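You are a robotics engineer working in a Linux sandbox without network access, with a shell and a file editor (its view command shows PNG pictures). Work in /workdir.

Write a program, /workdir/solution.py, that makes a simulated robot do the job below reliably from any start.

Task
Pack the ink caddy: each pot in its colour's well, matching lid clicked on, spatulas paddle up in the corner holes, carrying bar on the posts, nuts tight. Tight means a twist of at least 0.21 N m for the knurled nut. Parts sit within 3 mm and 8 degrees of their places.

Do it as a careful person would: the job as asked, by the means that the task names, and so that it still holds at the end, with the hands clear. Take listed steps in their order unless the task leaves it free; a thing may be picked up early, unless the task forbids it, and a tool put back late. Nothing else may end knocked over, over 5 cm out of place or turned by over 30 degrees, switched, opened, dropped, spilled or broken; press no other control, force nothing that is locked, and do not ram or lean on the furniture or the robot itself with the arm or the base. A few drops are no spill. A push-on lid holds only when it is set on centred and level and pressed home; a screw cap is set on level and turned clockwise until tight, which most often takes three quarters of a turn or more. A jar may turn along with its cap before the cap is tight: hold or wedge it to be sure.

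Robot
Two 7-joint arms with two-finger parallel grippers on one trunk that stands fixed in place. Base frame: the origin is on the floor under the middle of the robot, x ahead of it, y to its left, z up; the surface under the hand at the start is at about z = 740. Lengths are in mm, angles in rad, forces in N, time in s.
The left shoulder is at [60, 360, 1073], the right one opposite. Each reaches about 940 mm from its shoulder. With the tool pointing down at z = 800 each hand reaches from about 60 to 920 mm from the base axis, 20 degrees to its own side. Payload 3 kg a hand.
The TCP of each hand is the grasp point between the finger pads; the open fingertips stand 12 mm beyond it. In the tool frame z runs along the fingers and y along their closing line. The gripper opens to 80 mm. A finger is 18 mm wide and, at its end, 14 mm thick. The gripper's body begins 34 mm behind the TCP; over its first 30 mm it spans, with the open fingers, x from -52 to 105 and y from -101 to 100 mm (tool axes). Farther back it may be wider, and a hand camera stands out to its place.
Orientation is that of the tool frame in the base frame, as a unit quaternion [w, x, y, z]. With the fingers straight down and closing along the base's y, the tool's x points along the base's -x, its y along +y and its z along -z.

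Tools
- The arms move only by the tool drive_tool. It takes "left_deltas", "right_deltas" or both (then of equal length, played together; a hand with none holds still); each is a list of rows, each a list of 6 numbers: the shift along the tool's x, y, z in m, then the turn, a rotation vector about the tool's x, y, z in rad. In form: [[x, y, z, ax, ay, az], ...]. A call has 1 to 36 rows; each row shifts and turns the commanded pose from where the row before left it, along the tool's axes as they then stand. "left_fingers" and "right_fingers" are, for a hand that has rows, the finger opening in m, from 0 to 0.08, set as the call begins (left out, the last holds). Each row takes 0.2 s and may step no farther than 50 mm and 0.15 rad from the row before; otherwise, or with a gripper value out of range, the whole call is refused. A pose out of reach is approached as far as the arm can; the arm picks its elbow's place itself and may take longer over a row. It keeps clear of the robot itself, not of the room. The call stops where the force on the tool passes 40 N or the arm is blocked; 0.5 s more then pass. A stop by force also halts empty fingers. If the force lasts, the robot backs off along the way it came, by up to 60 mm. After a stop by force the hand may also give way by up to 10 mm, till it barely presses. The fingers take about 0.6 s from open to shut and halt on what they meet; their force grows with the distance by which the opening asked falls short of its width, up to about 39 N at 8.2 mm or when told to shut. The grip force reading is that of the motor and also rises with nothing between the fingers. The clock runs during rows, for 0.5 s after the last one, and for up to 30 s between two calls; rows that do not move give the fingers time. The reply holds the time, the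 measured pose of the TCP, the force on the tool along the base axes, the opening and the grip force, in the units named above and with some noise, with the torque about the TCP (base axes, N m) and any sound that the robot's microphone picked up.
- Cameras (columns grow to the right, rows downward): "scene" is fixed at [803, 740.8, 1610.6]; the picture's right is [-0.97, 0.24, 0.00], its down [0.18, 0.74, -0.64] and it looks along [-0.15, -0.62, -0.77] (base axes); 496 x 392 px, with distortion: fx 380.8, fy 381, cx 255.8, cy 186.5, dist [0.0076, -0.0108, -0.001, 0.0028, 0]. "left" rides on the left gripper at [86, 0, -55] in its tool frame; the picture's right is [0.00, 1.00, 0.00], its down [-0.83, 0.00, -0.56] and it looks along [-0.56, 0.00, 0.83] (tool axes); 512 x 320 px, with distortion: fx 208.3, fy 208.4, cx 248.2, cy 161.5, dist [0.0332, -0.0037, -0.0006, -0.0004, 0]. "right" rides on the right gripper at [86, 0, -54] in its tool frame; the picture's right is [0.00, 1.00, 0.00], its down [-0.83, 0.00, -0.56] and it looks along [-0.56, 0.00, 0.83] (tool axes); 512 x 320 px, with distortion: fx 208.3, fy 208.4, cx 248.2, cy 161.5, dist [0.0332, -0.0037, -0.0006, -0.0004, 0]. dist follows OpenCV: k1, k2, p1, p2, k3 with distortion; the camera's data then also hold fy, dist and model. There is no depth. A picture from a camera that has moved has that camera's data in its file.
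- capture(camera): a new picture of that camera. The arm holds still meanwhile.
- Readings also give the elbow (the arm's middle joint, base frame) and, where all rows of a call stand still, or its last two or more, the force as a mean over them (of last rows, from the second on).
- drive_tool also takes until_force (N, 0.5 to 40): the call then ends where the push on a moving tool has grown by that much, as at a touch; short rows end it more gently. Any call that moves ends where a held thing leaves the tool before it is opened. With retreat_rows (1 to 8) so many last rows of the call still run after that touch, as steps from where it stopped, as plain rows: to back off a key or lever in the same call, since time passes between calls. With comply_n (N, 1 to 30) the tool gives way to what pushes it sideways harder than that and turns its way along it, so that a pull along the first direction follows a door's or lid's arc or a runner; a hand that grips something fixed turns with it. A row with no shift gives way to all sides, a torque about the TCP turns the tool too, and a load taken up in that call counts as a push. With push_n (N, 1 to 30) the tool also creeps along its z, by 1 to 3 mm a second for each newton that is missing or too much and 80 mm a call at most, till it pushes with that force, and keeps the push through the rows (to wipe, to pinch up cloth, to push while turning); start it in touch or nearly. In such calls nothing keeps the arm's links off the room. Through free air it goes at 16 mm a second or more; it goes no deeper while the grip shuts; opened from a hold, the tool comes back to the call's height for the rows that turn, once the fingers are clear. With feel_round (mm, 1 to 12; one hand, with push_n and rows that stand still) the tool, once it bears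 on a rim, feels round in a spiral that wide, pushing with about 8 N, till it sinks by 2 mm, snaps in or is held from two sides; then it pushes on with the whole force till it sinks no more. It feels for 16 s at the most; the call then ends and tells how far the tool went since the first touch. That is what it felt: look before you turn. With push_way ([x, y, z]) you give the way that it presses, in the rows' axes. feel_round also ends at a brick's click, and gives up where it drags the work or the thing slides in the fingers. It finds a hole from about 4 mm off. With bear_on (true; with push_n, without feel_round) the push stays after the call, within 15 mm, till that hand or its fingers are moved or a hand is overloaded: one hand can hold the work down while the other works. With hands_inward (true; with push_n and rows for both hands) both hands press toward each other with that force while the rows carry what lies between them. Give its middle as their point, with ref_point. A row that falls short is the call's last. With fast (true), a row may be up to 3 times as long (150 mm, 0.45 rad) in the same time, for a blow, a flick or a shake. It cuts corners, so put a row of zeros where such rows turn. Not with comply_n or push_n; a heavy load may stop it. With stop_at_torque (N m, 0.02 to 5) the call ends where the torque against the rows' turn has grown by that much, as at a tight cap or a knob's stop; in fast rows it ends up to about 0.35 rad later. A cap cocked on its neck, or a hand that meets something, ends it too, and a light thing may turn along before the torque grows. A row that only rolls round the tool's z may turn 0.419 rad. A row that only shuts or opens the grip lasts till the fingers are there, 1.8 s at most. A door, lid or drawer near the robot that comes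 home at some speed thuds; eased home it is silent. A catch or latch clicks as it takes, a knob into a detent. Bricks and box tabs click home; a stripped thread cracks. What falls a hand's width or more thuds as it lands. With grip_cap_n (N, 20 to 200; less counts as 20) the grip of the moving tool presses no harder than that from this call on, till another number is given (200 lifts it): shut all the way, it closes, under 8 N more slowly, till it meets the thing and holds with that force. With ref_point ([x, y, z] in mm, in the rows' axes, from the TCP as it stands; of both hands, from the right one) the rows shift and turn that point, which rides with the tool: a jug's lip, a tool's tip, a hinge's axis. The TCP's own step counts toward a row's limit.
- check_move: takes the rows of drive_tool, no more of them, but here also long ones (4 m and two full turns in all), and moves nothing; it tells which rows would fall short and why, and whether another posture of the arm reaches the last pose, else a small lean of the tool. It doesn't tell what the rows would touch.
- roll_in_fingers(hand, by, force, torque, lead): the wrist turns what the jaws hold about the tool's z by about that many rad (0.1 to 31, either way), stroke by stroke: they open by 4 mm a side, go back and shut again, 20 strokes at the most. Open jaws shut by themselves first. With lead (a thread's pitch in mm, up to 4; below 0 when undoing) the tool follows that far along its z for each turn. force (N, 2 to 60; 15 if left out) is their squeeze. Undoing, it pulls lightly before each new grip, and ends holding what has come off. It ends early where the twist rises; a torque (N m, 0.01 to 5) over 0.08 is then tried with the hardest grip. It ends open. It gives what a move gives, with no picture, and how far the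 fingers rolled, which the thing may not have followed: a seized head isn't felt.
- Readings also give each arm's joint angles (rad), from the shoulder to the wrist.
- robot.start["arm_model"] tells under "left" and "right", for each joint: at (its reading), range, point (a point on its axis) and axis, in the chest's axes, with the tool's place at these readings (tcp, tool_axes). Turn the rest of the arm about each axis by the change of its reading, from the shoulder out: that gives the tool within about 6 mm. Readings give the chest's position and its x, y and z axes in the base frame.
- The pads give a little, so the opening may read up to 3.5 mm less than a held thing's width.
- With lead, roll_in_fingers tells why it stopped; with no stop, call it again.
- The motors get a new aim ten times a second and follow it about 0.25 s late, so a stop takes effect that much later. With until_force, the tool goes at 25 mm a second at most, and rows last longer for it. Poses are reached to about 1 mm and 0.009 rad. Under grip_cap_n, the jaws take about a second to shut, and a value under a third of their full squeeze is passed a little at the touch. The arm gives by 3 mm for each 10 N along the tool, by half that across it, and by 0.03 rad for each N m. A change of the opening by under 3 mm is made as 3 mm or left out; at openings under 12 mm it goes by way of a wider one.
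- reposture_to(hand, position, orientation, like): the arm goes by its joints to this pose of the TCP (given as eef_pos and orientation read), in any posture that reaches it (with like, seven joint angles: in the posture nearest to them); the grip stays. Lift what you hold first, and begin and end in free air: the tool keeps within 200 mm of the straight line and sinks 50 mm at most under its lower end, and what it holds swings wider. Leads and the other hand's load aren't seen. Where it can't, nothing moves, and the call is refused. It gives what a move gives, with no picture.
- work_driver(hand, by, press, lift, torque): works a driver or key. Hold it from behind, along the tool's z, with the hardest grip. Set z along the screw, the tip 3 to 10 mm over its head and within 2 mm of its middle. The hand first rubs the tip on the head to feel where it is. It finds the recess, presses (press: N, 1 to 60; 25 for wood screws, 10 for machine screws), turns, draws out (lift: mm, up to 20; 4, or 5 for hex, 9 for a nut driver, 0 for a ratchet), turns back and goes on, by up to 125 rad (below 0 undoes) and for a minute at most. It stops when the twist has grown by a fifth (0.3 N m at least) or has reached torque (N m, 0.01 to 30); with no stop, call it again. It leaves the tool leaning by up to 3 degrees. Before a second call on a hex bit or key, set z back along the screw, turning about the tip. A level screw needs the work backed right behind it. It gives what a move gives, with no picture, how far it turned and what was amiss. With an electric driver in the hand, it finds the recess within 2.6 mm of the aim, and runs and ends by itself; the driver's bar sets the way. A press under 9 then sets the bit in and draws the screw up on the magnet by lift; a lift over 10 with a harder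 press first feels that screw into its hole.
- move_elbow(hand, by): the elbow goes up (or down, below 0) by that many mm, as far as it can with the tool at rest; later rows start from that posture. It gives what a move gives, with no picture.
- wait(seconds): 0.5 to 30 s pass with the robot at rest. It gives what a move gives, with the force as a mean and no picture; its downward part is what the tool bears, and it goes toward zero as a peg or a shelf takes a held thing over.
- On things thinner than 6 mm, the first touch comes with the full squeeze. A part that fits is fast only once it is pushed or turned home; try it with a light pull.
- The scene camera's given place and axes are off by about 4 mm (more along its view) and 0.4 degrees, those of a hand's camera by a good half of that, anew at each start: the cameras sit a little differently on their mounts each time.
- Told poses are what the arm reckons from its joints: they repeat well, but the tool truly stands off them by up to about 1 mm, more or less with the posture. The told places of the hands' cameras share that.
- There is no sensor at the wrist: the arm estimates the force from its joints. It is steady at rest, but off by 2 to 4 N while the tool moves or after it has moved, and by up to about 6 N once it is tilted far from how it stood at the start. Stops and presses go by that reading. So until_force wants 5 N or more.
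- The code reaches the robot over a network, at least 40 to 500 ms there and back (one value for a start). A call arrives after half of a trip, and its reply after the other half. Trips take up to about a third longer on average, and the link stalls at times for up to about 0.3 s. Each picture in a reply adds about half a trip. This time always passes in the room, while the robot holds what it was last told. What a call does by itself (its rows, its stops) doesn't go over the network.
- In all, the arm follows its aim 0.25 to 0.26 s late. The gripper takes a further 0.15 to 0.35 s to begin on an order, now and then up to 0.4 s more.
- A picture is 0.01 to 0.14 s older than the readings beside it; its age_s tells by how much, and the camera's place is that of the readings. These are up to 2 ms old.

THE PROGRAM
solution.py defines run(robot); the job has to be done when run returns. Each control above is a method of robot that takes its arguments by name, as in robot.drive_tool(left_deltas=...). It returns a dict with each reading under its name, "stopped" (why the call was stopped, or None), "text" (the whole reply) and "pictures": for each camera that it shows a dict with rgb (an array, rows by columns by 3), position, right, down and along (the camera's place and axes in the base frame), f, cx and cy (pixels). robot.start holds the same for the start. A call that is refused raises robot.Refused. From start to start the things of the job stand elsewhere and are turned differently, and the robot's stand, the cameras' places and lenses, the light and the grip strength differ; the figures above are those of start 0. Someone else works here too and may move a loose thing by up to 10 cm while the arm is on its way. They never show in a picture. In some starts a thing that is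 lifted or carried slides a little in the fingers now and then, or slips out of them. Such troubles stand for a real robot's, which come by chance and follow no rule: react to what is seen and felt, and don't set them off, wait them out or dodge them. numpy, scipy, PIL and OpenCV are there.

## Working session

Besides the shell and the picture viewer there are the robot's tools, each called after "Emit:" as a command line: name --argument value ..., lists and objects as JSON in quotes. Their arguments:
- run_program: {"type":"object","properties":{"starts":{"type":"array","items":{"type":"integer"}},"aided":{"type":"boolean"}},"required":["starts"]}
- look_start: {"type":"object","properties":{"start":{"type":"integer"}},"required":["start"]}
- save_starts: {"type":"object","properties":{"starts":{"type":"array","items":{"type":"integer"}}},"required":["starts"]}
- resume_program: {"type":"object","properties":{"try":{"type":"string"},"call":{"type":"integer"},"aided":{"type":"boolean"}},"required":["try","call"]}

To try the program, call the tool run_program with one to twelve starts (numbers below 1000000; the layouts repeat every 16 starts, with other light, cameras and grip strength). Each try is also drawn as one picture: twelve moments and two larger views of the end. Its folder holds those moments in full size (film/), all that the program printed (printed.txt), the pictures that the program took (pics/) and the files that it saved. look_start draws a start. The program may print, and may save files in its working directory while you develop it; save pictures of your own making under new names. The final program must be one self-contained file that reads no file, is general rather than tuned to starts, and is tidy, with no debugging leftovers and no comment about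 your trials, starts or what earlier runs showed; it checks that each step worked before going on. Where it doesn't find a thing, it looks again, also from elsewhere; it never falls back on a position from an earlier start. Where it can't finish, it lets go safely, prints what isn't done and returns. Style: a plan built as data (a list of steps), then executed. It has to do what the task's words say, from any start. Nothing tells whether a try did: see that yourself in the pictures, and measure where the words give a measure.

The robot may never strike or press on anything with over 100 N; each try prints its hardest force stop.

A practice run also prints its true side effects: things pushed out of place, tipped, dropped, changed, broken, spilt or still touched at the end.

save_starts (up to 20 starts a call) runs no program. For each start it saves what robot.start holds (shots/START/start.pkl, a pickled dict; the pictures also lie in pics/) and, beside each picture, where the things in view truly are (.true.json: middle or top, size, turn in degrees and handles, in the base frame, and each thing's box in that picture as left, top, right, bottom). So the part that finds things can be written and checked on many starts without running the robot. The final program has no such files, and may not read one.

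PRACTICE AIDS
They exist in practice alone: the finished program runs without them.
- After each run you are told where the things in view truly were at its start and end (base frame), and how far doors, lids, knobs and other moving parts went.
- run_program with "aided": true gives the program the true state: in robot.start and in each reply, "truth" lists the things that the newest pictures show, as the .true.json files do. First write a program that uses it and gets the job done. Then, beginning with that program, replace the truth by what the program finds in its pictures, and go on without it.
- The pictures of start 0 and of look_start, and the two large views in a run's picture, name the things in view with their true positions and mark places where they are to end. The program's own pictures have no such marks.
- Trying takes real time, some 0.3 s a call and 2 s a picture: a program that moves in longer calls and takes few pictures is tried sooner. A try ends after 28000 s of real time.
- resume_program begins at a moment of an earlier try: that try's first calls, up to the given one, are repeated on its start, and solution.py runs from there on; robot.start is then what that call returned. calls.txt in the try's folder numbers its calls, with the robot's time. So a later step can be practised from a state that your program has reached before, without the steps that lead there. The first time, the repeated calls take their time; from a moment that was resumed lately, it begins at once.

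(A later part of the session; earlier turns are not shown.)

```bash
cd /workdir && ls && ls dev src && cat dev/build.sh && wc -l src/* && cat src/a_core.py
```

```text
dev
pics
runs
shots
solution.py
src
src_010
src_011
src_012
start0
view
dev:
ba.py
base0.py
build.sh
cam.py
crop.py
drops.py
f.sh
found.pkl
he.pkl
hook.py
lab.py
mont.py
mounts.pkl
pics.py
replay.py
sect.py
shots.py
smoke.py
stats.py
t_b.py
t_bar.py
t_cad.py
t_cad2.py
t_cal.py
t_cmd.py
t_cmd2.py
t_coarse.py
t_dbg.py
t_det.py
t_det2.py
t_dims.py
t_dims2.py
t_lying.py
t_och.py
t_plan.py
t_route.py
t_rum.py
t_sp.py
t_sp2.py
t_sp3.py
t_stock.py
tags.py
tr.sh
views.pkl
x_survey.py

src:
a_core.py
b_arm.py
c_sight.py
d_job.py
#!/bin/bash
# build.sh [skip tuple | final] [drop chances]
cd /workdir
cat src/[a-z]_*.py > solution.py
if [ "$1" != final ]; then echo "SKIP = ${1:-()}; DROPS = ${2:-None}" >> solution.py; cat dev/hook.py >> solution.py; fi
python3 -c "exec(open('solution.py').read())" && wc -l solution.py
  449 src/a_core.py
  210 src/b_arm.py
  412 src/c_sight.py
  601 src/d_job.py
 1672 total
"""Pack the ink caddy: pots, lids, spatulas, carrying bar and nuts.

Lengths are in mm and angles in rad. A pose is a 4 x 4 matrix in the base frame. Every thing
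has an edge model that is fitted to the hand cameras' pictures, before it is gripped, while it
is held over its place and after it is let go.
"""
from collections import namedtuple
from contextlib import suppress
from functools import lru_cache
from itertools import product

import cv2
import numpy as np
from scipy.ndimage import maximum_filter, minimum_filter, uniform_filter1d
from scipy.optimize import least_squares, linear_sum_assignment
from scipy.spatial.transform import Rotation

DEG = np.pi / 180
UP = np.array([0.0, 0.0, 1.0])
inverse = np.linalg.inv
norm = np.linalg.norm


class Trouble(Exception):
    """A step did not work out."""


class Impasse(Exception):
    """It is useless or unsafe to go on."""


# ---------------------------------------------------------------- poses

def pose(at=(0, 0, 0), turn=(0, 0, 0)):
    result = np.eye(4)
    result[:3, :3] = Rotation.from_rotvec(turn).as_matrix()
    result[:3, 3] = at
    return result


def upright(x, y, z, yaw=0.0):
    return pose((x, y, z), (0, 0, yaw))


def raised(frame, height):
    return pose((0, 0, height)) @ frame


def apply(frame, points):
    return np.asarray(points) @ frame[:3, :3].T + frame[:3, 3]


def turn_of(frame):
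    return Rotation.from_matrix(frame[:3, :3]).as_rotvec()


def yaw_of(frame):
    return np.arctan2(frame[1, 0] - frame[0, 1], frame[0, 0] + frame[1, 1])


def tilt_of(frame):
    return np.arccos(np.clip(frame[2, 2], -1, 1))


def apart(one, other):
    return norm(one[:2, 3] - other[:2, 3])


def wrap(angle, period=2 * np.pi):
    return (angle + period / 2) % period - period / 2


def unit(vectors):
    return vectors / (norm(vectors, axis=-1, keepdims=True) + 1e-9)


# ---------------------------------------------------------------- shapes

Solid = namedtuple("Solid", "centre half round")


class Shape:
    """Upright boxes and cylinders with the edges that a camera sees on them."""

    def __init__(self):
        self.solids, self.bores = [], []
        self.edges = np.zeros((0, 4, 3))  # point, tangent and the normals of its two faces

    def add_edges(self, *parts):
        self.edges = np.vstack([self.edges, np.stack(np.broadcast_arrays(*parts), axis=1)])
        return self

    def ring(self, radius, z, at=(0, 0), face=1, wall=False):
        angles = np.linspace(0, 2 * np.pi, int(16 + radius), endpoint=False)
        out = np.column_stack([np.cos(angles), np.sin(angles), 0 * angles])
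        return self.add_edges(radius * out + (*at, z), np.cross(UP, out), face * UP, wall * out)

    def cylinder(self, radius, low, high, at=(0, 0), rims=(-1, 1)):
        half = np.array([radius, radius, (high - low) / 2])
        self.solids.append(Solid(np.array([*at, (low + high) / 2]), half, True))
        for face in rims:
            self.ring(radius, high if face > 0 else low, at, face, wall=True)
        return self

    def bore(self, radius, floor, at=(0, 0)):
        self.bores.append(Shape().cylinder(radius, floor, floor + 30, at))
        return self

    def prism(self, profile, half_x, spacing=8):
        """A convex profile, anticlockwise in y and z, drawn out along x."""
        across = np.array([1.0, 0, 0])
        corners = np.insert(np.array(profile, float), 0, 0, axis=1)
        sides = np.roll(corners, -1, axis=0) - corners
        normals = unit(np.cross(sides, across))

        def line(start, way, *faces):
            count = max(2, int(norm(way) / spacing))
            self.add_edges(start + (np.arange(count)[:, None] + 0.5) / count * way, unit(way), *faces)

        for corner, side, normal, before in zip(corners, sides, normals, np.roll(normals, 1, axis=0)):
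            line(corner - half_x * across, 2 * half_x * across, normal, before)
            for face in (across, -across):
                line(corner + half_x * face, side, normal, face)
        return self

    def block(self, half_x, half_y, low, high, at=(0, 0)):
        half = np.array([half_x, half_y, (high - low) / 2])
        self.solids.append(Solid(np.array([*at, (low + high) / 2]), half, False))
        return self

    def box(self, half_x, half_y, height):
        profile = [(-half_y, 0), (half_y, 0), (half_y, height), (-half_y, height)]
        return self.block(half_x, half_y, 0, height).prism(profile, half_x)

    def outline(self, eye):
        """Points and tangents of the edges seen from the eye, all in the shape's frame."""
        sight = unit(eye - self.edges[:, 0])
        facing = np.einsum("ijk,ik->ij", self.edges[:, 2:], sight).max(axis=1) > 0.05
        points, tangents = [self.edges[facing, 0]], [self.edges[facing, 1]]
        for centre, half, is_round in self.solids:
            way = (eye - centre)[:2]
            if is_round and norm(way) > 1.5 * half[0]:
                heights = np.linspace(-0.8, 0.8, 2 + int(half[2] / 2.5))[:, None] * half[2] * UP
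                for side in (-1, 1):
                    angle = np.arctan2(way[1], way[0]) + side * np.arccos(half[0] / norm(way))
                    points.append(centre + heights + half * (np.cos(angle), np.sin(angle), 0))
                    tangents.append(np.tile(UP, (len(heights), 1)))
        points, tangents = np.vstack(points), np.vstack(tangents)
        seen = ~self.hides(points, eye, -0.5)
        return points[seen], tangents[seen]

    def hides(self, points, eye, grown):
        """Whether the lines from the points to the eye pass through the shape."""
        hidden = np.zeros(len(points), bool)
        way = eye - points + 1e-7
        for centre, half, is_round in self.solids:
            start, size = points - centre, half + grown
            ends = np.sort([(-size - start) / way, (size - start) / way], axis=0)
            first, last = ends[0].max(axis=1).clip(0), ends[1].min(axis=1).clip(None, 1)
            hit = first < last
            if is_round:
                nearest = -(start * way)[:, :2].sum(axis=1) / (way[:, :2] ** 2).sum(axis=1)
                nearest = np.clip(nearest, first, last)[:, None]
                hit &= norm((start + nearest * way)[:, :2], axis=1) < size[0]
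            hidden |= hit
        return hidden

    def distance(self, points):
        """Distance of points from the shape, below zero inside it."""
        result = np.full(points.shape[:-1], np.inf)
        for centre, half, is_round in self.solids:
            x, y, z = (np.abs(points[..., axis] - centre[axis]) for axis in range(3))
            sides = [np.hypot(x, y) - half[0]] if is_round else [x - half[0], y - half[1]]
            out = np.array(sides + [z - half[2]])
            result = np.minimum(result, norm(out.clip(0), axis=0) + out.max(axis=0).clip(None, 0))
        inside = result < 0.5
        for bore in self.bores:
            result[inside] = np.maximum(result[inside], -bore.distance(points[inside]))
        return result

    def corners(self):
        """The corners of boxes round the solids."""
        return [centre + half * signs for centre, half, _ in self.solids for signs in product((-1, 1), repeat=3)]

    def top(self):
        """The edges that face upward."""
        return self.edges[self.edges[:, 2:, 2].max(axis=1) > 0.5]


TABLE_Z = 740.0
BOARD_HALF, BOARD_HEIGHT = (165.0, 450.0), 12.0
BOARD_Z = TABLE_Z + BOARD_HEIGHT
STAND_HEIGHT = 18.0
DECK, FLOOR, SHOULDER, STUD_TIP = 24.0, 6.0, 92.0, 114.0  # heights in the caddy
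WELLS = [(x, y) for x in (-36.0, 44.0) for y in (-74.0, 0.0, 74.0)]
HOLES = [(x, y) for x in (-62.0, 62.0) for y in (-136.0, 136.0)]
POSTS = [(0.0, 136.0), (0.0, -136.0)]


def caddy_shape():
    shape = Shape().box(88, 155, DECK)
    for well in WELLS:
        shape.ring(31.5, DECK, well).ring(25, DECK, well).bore(25, FLOOR, well)
    for hole in HOLES:
        shape.ring(6.8, DECK, hole).bore(6.8, FLOOR, hole)
    for post in POSTS:
        shape.cylinder(8, DECK, SHOULDER, post, rims=(1,))
        shape.cylinder(4, SHOULDER, STUD_TIP, post, rims=())
    return shape


def spatula_shape():
    profile = [(4.5, 70), (9, 82), (9, 112), (6, 116), (-6, 116), (-9, 112), (-9, 82), (-4.5, 70)]
    handle = Shape().cylinder(6, 1, 68, rims=(-1,))
    return handle.block(2, 4.5, 68, 116).block(2, 9, 82, 112).prism(profile, 2, spacing=2)


CADDY = caddy_shape()
BOARD = Shape().box(*BOARD_HALF, BOARD_HEIGHT)
POT = (Shape().cylinder(24, 1, 49.4, rims=(-1,)).ring(23.5, 50, wall=True).ring(22, 50)
       .ring(24.2, 20.3, face=0, wall=True).ring(24.2, 35.3, face=0, wall=True))
LID = Shape().cylinder(27, 0.4, 12.6).ring(24.5, 0.4, face=-1)
NUT = Shape().cylinder(14.8, 5, 16).cylinder(9, 0, 5, rims=(-1,)).ring(4.1, 16).ring(4.1, 0, face=-1)
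REST = Shape().box(15, 6, 8)
STAND = Shape().cylinder(12.5, 0, STAND_HEIGHT).bore(6.8, 0)
SPATULA = spatula_shape()
BAR = Shape().box(12, 152, 11).ring(5, 11, POSTS[0]).ring(5, 11, POSTS[1])


# ---------------------------------------------------------------- pictures

def edge_field(colours):
    """The directions of a picture's edges, as vectors of the doubled angle."""
    tone = cv2.GaussianBlur(np.log(colours + 30), (0, 0), 0.7)
    down, right = np.gradient(tone, axis=(0, 1))
    doubled = np.dstack([(right ** 2 - down ** 2).sum(axis=2), (-2 * down * right).sum(axis=2)])
    return doubled / ((down ** 2 + right ** 2).sum(axis=2, keepdims=True) + 0.002)


class View:
    """A picture with its camera; mount corrects the camera's told pose."""

    def __init__(self, picture, mount=np.eye(4)):
        self.told = pose(picture["position"])
        axes = np.column_stack([picture["right"], picture["down"], picture["along"]])
        self.told[:3, :3] = Rotation.from_matrix(axes).as_matrix()
        self.focal = np.array([picture["f"], picture.get("fy", picture["f"])])
        self.centre = np.array([picture["cx"], picture["cy"]])
        self.dist = picture.get("dist", [0] * 5)
        self.rgb = np.asarray(picture["rgb"], np.float32)
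        self.free = np.zeros(self.rgb.shape[:2], np.float32)
        self.free[4:-4, 4:-4] = 1
        self.field = edge_field(self.rgb)
        self.haze = cv2.GaussianBlur(self.field, (0, 0), 1.3)
        self.set_mount(mount)

    def set_mount(self, mount):
        self.camera = self.told @ mount
        self.eye = self.camera[:3, 3]

    def pixels(self, points):
        local = (points - self.eye) @ self.camera[:3, :3]
        depth = np.maximum(local[..., 2], 1e-3)
        x, y = (local[..., 0] / depth).clip(-5, 5), (local[..., 1] / depth).clip(-5, 5)
        k1, k2, p1, p2, k3 = self.dist
        r2 = np.minimum(x * x + y * y, 3)
        gain = 1 + r2 * (k1 + r2 * (k2 + r2 * k3))
        bent = [x * gain + 2 * p1 * x * y + p2 * (r2 + 2 * x * x),
                y * gain + 2 * p2 * x * y + p1 * (r2 + 2 * y * y)]
        return np.stack(bent, axis=-1) * self.focal + self.centre

    def cover(self, points, margin):
        """Marks the part of the picture that these points enclose as hidden."""
        hull = cv2.convexHull(np.round(self.pixels(points)).astype(np.int32))
        cv2.fillConvexPoly(self.free, hull, 0)
        cv2.polylines(self.free, [hull], True, 0, 2 * margin)

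    @staticmethod
    def sample(image, pixels, method=cv2.INTER_LINEAR):
        grid = pixels.reshape(len(pixels), -1, 2).astype(np.float32)
        return cv2.remap(image, grid, None, method).reshape(pixels.shape[:-1] + image.shape[2:])

    def shows(self, points, others=()):
        """Which of the points are in the picture and not hidden by the other things."""
        if not len(points):
            return np.zeros(0, bool)
        seen = self.sample(self.free, self.pixels(points)) > 0.99
        for other in others:
            back = inverse(other.pose)
            seen &= ~other.shape.hides(apply(back, points), apply(back, self.eye), other.halo)
        return seen

    def outline(self, shape, frame, others=()):
        points, tangents = shape.outline(apply(inverse(frame), self.eye))
        points, tangents = apply(frame, points), tangents @ frame[:3, :3].T
        seen = self.shows(points, others)
        return points[seen], tangents[seen]

    def accord(self, field, points, tangents, shifts):
        """For each shift of the model points, how well they follow the field's edges, in sum."""
        right, down = unit(self.pixels(points + 0.3 * tangents) - self.pixels(points)).T
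        doubled = np.column_stack([down ** 2 - right ** 2, 2 * down * right])
        return np.tensordot(self.sample(field, self.pixels(points + shifts[:, None])), doubled)

    def find_edges(self, points, tangents, reach):
        """For model points: the picture's normal, how far along it an edge lies, how clear it is."""
        pixels = self.pixels(points)
        along = unit(self.pixels(points + 0.3 * tangents) - pixels)
        normal = along[:, ::-1] * (1, -1)
        steps = np.arange(-reach - 1, reach + 1.01, 0.5)
        grid = (pixels[:, None, None] + steps[:, None, None] * normal[:, None, None]
                + np.array([-1.2, 0, 1.2])[:, None] * along[:, None, None])
        patch = self.sample(self.rgb, grid, cv2.INTER_CUBIC)
        profile = patch.mean(axis=2)
        slope = norm(profile[:, 2:] - profile[:, :-2], axis=2)
        askew = norm(patch[:, 2:-2, 2] - patch[:, 2:-2, 0], axis=2) / 2.4
        before, here, after, steps = slope[:, :-2], slope[:, 1:-1], slope[:, 2:], steps[2:-2]
        contrast = (here - 1.5 * askew).clip(0) / (profile[:, 2:-2].mean(axis=2) + 40)
        clear = contrast / (contrast + 0.04) * ((here >= before) & (here > after))
        best = np.arange(len(points)), (clear * np.exp(-0.5 * (steps / reach) ** 2)).argmax(axis=1)
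        bend = np.minimum(before[best] - 2 * here[best] + after[best], -1e-6)
        offset = steps[best[1]] + 0.25 * np.clip((before[best] - after[best]) / bend, -1, 1)
        return normal, offset, clear[best]


Fit = namedtuple("Fit", "pose support count")


def fit(shape, guess, views, leeway, others=(), axes=None, reaches=(4, 3, 2, 1.5, 1.5)):
    """Moves a shape from a guess until its edges lie on the pictures' edges.

    leeway says how far it may be expected to shift along and turn about the axes.
    """
    axes = pose(guess[:3, 3]) if axes is None else axes
    leeway, change = np.array(leeway, float), np.zeros(6)
    frame, agreement = guess, np.zeros(0)
    for reach in reaches:
        rows, offsets, weights = [], [], []
        for view in views:
            points, tangents = view.outline(shape, frame, others)
            if len(points) < 6:
                continue
            normal, offset, clear = view.find_edges(points, tangents, reach)
            moved = view.pixels(points[:, None] + 0.1 * axes[:3, :3].T) - view.pixels(points)[:, None]
            slope = np.einsum("ijk,ik->ij", moved, normal) / 0.1
            rows.append(np.hstack([slope, np.cross(apply(inverse(axes), points), slope)]) * leeway)
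            offsets.append(offset)
            weights.append(clear)
        if not rows:
            return Fit(guess, 0.0, 0)
        rows, offsets, weights = np.vstack(rows), np.hstack(offsets), np.hstack(weights)
        step = np.zeros(6)
        for width in (0.7, 0.5, 0.35, 0.3):
            trust = weights / (1 + ((offsets - rows @ step) / (width * reach)) ** 2) ** 2
            step = np.linalg.solve(rows.T * trust @ rows + np.eye(6), rows.T * trust @ offsets - change)
        change += step
        frame = axes @ pose(*np.split(change * leeway, 2)) @ inverse(axes) @ guess
        agreement = weights * np.exp(-0.5 * ((offsets - rows @ step) / 0.7) ** 2)
    return Fit(frame, agreement.sum() / (len(agreement) + 4), len(agreement))


def lattice(*spans):
    """All shifts along x, y and z, each given as (how far, in what steps)."""
    ticks = [np.arange(-far, far + 0.01, step) for far, step in spans]
    return np.stack(np.meshgrid(*ticks), axis=-1).reshape(-1, 3)


def search(shape, guesses, shifts, views, others=(), count=2):
    """The shifted guesses that agree best with the pictures' edges."""
    ranked = []
    for guess in guesses:
        total, seen = np.zeros(len(shifts)), 4
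        for view in views:
            points, tangents = view.outline(shape, guess, others)
            if len(points):
                total, seen = total + view.accord(view.field, points, tangents, shifts), seen + len(points)
        ranked.append((total.max() / seen, pose(shifts[total.argmax()]) @ guess))
    return [frame for _, frame in sorted(ranked, key=lambda entry: -entry[0])[:count]]


def sweep(shape, frame, shifts, views, count=32):
    """Roughly, how well a shape agrees with the pictures at each of many far-flung shifts."""
    total = 0
    for view in views:
        points, tangents = shape.outline(apply(inverse(frame), view.eye))
        some = np.linspace(0, len(points) - 1, count).astype(int)
        total += view.accord(view.haze, apply(frame, points[some]), tangents[some] @ frame[:3, :3].T, shifts)
    return total / (count * len(views))


class Chart:
    """Pictures laid onto level planes, to search an area for outlines."""

    def __init__(self, views, middle, half, cell=1.5):
        self.views, self.cell = views, cell
        ticks = [np.arange(m - h, m + h, cell) for m, h in zip(middle, half)]
        self.grid = np.stack(np.meshgrid(*ticks, indexing="ij"), axis=-1)
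        self.fields = {}

    def layers(self, z):
        """For each picture its colours on the plane and how much they count."""
        points = np.dstack([self.grid, np.full(self.grid.shape[:2], z)])
        for view in self.views:
            pixels = view.pixels(points)
            free = cv2.erode(view.sample(view.free, pixels), np.ones((3, 3))) > 0.99
            sharp = (view.eye[2] - z) / norm(points - view.eye, axis=2) ** 3 * view.focal.prod()
            yield view.sample(view.rgb, pixels), (free * sharp.clip(0, 1)).astype(np.float32)

    def field(self, z):
        if z not in self.fields:
            total, weight = 0, 0.02
            for colours, counts in self.layers(z):
                total = total + counts[..., None] * edge_field(colours)
                weight = weight + counts[..., None]
            self.fields[z] = (total / weight).astype(np.float32)
        return self.fields[z]

    def peaks(self, score, count, spacing):
        tops = np.argwhere(score == maximum_filter(score, 2 * int(spacing / self.cell) + 1))
        return [tuple(top) for top in tops[np.argsort(-score[tuple(tops.T)])[:count]]]

    def ochre_spots(self, z, radius, count):
        """Places at this height that look more ochre than their surroundings."""
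        total, weight = 0, 0.02
        for colours, counts in self.layers(z):
            tone = np.log(colours + 10)
            total = total + counts * (tone[..., :2].mean(axis=2) - tone[..., 2]).clip(0.2, 1.0)
            weight = weight + counts
        fine, wide = (cv2.GaussianBlur(total / weight, (0, 0), size * radius / self.cell)
                      for size in (0.4, 1.2))
        return [self.grid[top] for top in self.peaks(fine - wide, count, 15) if (fine - wide)[top] > 0.05]

    def match(self, edges, z, count=1, yaws=(0.0,), spacing=12):
        """The poses, with their feet at z, at which these edges fit best, and how well."""
        half = int(norm(edges[:, 0, :2], axis=1).max() / self.cell) + 2
        scores = np.zeros((len(yaws),) + self.grid.shape[:2], np.float32)
        for score, yaw in zip(scores, yaws):
            for height in np.unique(edges[:, 0, 2]):
                level = edges[edges[:, 0, 2] == height]
                cells = np.round(apply(upright(0, 0, 0, yaw), level[:, 0])[:, :2] / self.cell)
                angle = 2 * (np.arctan2(level[:, 1, 1], level[:, 1, 0]) + yaw)
                for channel, wave in enumerate((np.cos, np.sin)):
                    kernel = np.zeros((2 * half + 1, 2 * half + 1), np.float32)
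                    np.add.at(kernel, tuple(cells.astype(int).T + half), wave(angle) / len(edges))
                    score += cv2.filter2D(self.field(z + height)[..., channel], -1, kernel,
                                          borderType=cv2.BORDER_CONSTANT)
        best, which = scores.max(axis=0), scores.argmax(axis=0)
        return [(upright(*self.grid[top], z, yaws[which[top]]), best[top])
                for top in self.peaks(best, count, spacing)]
```

```bash
cd /workdir && cat src/b_arm.py
```

```text
# ---------------------------------------------------------------- arms

FINGERS_DOWN = np.diag([-1.0, 1.0, -1.0, 1.0])
WRIST_REACH = 712.0
TRAVEL_Z, DRAW = BOARD_Z + 160, 28


def tool_pose(at, yaw, lean=0.0, roll=0.0):
    """The tool pointing down; a lean above zero tips its camera's side up."""
    return upright(*at, yaw) @ pose(turn=(roll, 0, 0)) @ pose(turn=(0, lean, 0)) @ FINGERS_DOWN


def heading(tool):
    return yaw_of(tool @ FINGERS_DOWN)


def lean_of(tool):
    return tilt_of(tool @ FINGERS_DOWN)


def way_out(tool):
    """The steepest way up on which the fingers pass what stands between them."""
    return unit(UP - tool[2, 1] * tool[:3, 1])


def backed(tool, distance):
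    """The tool drawn off what stands between its fingers, and from there on straight up."""
    return pose(min(distance, DRAW) * way_out(tool) + max(distance - DRAW, 0) * UP) @ tool


def slab(x_from, x_to, y_from, y_to, z):
    ticks = [np.linspace(a, b, 2 + int(abs(b - a) / 7)) for a, b in ((x_from, x_to), (y_from, y_to))]
    return np.stack(np.meshgrid(*ticks, z), axis=-1).reshape(-1, 3)


@lru_cache(64)
def finger_points(opening):
    """Points on the finger at the tool's +y."""
    levels = ((12, 9, 14), (-9, 9, 15), (-20, 10, 21), (-30, 11, 27))
    return np.vstack([slab(-x, x, opening / 2, opening / 2 + y, z) for z, x, y in levels])


HAND_BODY = np.vstack([slab(-12, 12, -90, 90, -34), slab(-17, 17, -101, 101, -50),
                       slab(-52, -20, -27, 27, -46), slab(72, 108, -24, 24, -50),
                       slab(20, 108, -24, 24, -70), slab(-24, 24, -101, 101, -80),
                       slab(-55, 55, -55, 55, -100)])


def hand_points(opening):
    finger = finger_points(opening)
    return np.vstack([finger, finger * (1, -1, 1), HAND_BODY])


class Arm:
    """One arm with its gripper and camera.

    lens is the camera's told pose on the tool; offset shifts the readings so that they agree
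    with the newest picture.
    """

    def __init__(self, robot, side):
        self.robot, self.side = robot, side
        self.outward = 1 if side == "left" else -1
        start = robot.start
        self.shoulder = np.add(start["chest position"], start["arm_model"][side]["point"][0])
        self.mount, self.lens, self.offset = np.eye(4), None, np.zeros(3)
        self.clicked = self.emptied = False
        self.read(start)
        self.resting = tool_pose((400, 560 * self.outward, 1050), 30 * DEG * self.outward)

    def read(self, reply):
        w, x, y, z = reply[f"{self.side}_orientation"]
        turn = Rotation.from_quat([x, y, z, w]).as_rotvec()
        self.tool = pose(reply[f"{self.side}_eef_pos"] + self.offset, turn)
        self.opening, self.joints = reply[f"{self.side}_opening"], reply[f"{self.side}_joint angles"]
        self.clicked |= "snap" in reply["text"] or "click" in reply["text"]
        self.emptied |= "left the tool" in reply["text"]
        return reply

    def look(self):
        view = View(self.robot.capture(camera=self.side)["pictures"][self.side], self.mount)
        if self.lens is not None:
            change = (view.told @ inverse(self.lens) - self.tool)[:3, 3]
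            self.tool, self.offset = pose(change) @ self.tool, self.offset + change
        for way in (1, -1):
            finger = finger_points(self.opening) * (1, way, 1)
            view.cover(apply(self.tool, finger), 3)
            view.cover(apply(self.tool, np.vstack([finger[-8:], finger[-8:] + (10, 0, -15)])), 6)
        return view

    def bearing(self, at):
        return np.arctan2(at[1] - self.shoulder[1], at[0] - self.shoulder[0])

    def twist(self, tool):
        """The wrist's roll from the middle of its range."""
        return wrap(heading(tool) - self.bearing(tool[:3, 3]) + 45 * DEG * self.outward)

    def spare_reach(self, tool):
        """By how much the arm could reach farther, below zero where it can't take this pose."""
        axis = tool[:3, 2]
        flange = tool[:3, 3] - 207 * axis - self.shoulder
        wrist = flange - 88 * unit(flange - (flange @ axis) * axis)
        return min(WRIST_REACH - norm(wrist), 3 * (150 - abs(self.twist(tool)) / DEG))

    def between(self, start, end, fractions):
        """Poses on the straight way, with the wrist rolling the way round that it can."""
        turn = (self.twist(end) + self.bearing(end[:3, 3])
                - self.twist(start) - self.bearing(start[:3, 3]))
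        change = wrap(heading(end) - heading(start))
        change += 2 * np.pi * np.round((turn - change) / (2 * np.pi))
        leans = [turn_of(upright(0, 0, 0, -heading(tool)) @ tool @ FINGERS_DOWN) for tool in (start, end)]
        return [upright(*(start[:3, 3] * (1 - f) + end[:3, 3] * f), heading(start) + change * f)
                @ pose(turn=leans[0] * (1 - f) + leans[1] * f) @ FINGERS_DOWN for f in fractions]

    def follow(self, path, opening=None, **options):
        """Moves through poses that lie close together; returns why it was stopped, if it was."""
        moves = [inverse(a) @ b for a, b in zip([self.tool] + path, path)]
        rows = [np.round([*m[:3, 3] / 1000, *turn_of(m)], 7).tolist() for m in moves] or [[0.0] * 6]
        if opening is not None:
            options[f"{self.side}_fingers"] = float(min(opening, 80)) / 1000
        for first in range(0, len(rows), 36):
            options[f"{self.side}_deltas"] = rows[first:first + 36]
            stop = self.read(self.robot.drive_tool(**options))["stopped"]
            if stop:
                return stop
        return None

    def drive(self, *goals, step=48.0, **options):
        """Moves straight through the goals, halting at each."""
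        path = [self.tool]
        for goal in goals:
            halfway = self.between(path[-1], goal, [0.5])[0]
            turn = 2 * norm(turn_of(inverse(path[-1]) @ halfway))
            count = int(max(norm(goal[:3, 3] - path[-1][:3, 3]) / step, turn / 0.135)) + 1
            strides = np.cumsum([0.5] + [1] * (count - 1) + [0.5] if count > 1 else [1])
            path += self.between(path[-1], goal, strides / count) + [goal]
        return self.follow(path[1:-1], **options)

    def expect_no(self, stop):
        if stop:
            raise Trouble(f"the {self.side} arm was stopped: {stop}")

    def move(self, *goals, within=2.5, **options):
        """Moves through the goals and makes sure that the tool ends at the last one."""
        for _ in range(3):
            self.expect_no(self.drive(*goals, **options))
            error = inverse(self.tool) @ goals[-1]
            if norm(error[:3, 3]) < within and norm(turn_of(error)) < 0.012 * within:
                return
            goals, options = goals[-1:], {}
        if norm(error[:3, 3]) > within + 2 or norm(turn_of(error)) > 0.05:
            raise Trouble(f"the {self.side} arm does not reach its pose")

    def travel(self, goal, height=TRAVEL_Z, within=2.5, **options):
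        """Goes up to the height, across, and down to the goal with a feel for what is in the way."""
        rise, fall = height - self.tool[2, 3], height - goal[2, 3]
        over = raised(goal, max(fall, 0))
        self.move(*[raised(self.tool, rise)] * bool(rise > 1), over, within=10 if fall > 1 else within,
                  **options)
        if fall > 1:
            self.move(goal, within=within, step=10, until_force=12)

    def lower(self, depth, force=7.0, step=4.5):
        """Goes straight down; returns whether it touched something on the way."""
        return bool(self.drive(raised(self.tool, -depth), step=step, until_force=force))

    def feel_round(self, radius):
        """Presses down and circles until what the hand holds sinks in."""
        self.drive(push_n=9, feel_round=radius, push_way=(-UP @ self.tool[:3, :3]).tolist())

    def shut(self):
        self.drive(opening=0, grip_cap_n=60)
        self.emptied = False

    def roll(self, by, **options):
        """Turns what the fingers hold; returns how far, and why that stopped early if it did."""
        reply = self.read(self.robot.roll_in_fingers(hand=self.side, by=by, **options))
        return reply["fingers rolled"], reply["stopped"] or ""

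    def rise(self, height):
        lack = height - self.tool[2, 3]
        if lack > 1:
            self.drive(backed(self.tool, min(lack, DRAW)), backed(self.tool, lack), step=30)

    def unwind(self):
        """Gives the arm its first posture again if its shoulder has wound up."""
        if abs(self.joints[2]) > 1.3:
            home = tool_pose((500, 340 * self.outward, 1120), 0)
            self.rise(TRAVEL_Z + 60)
            self.drive(home)
            with suppress(self.robot.Refused):
                self.read(self.robot.reposture_to(
                    hand=self.side, position=home[:3, 3].tolist(), orientation=[0.0, 0.0, 1.0, 0.0],
                    like=self.robot.start[f"{self.side}_joint angles"]))

    def park(self):
        if apart(self.tool, self.resting) > 20:
            self.unwind()
            self.travel(self.resting, within=10)

    def viewpoint(self, target, twist, distance):
        """A pose within reach from which the camera has the target in the middle of its view."""
        outward = (target - self.shoulder) * (1, 1, 0)
        short = max(0, norm(outward) - 720)
        sight = max(distance, 1.2 * short) * UP - short * unit(outward)
        yaw = self.bearing(target) + (twist - 45) * DEG * self.outward
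        tilt = unit(np.cross(UP, sight)) * np.arctan2(short, sight[2])
        return pose(target + sight, tilt) @ tool_pose((0, 0, 0), yaw, 6 * DEG)
```

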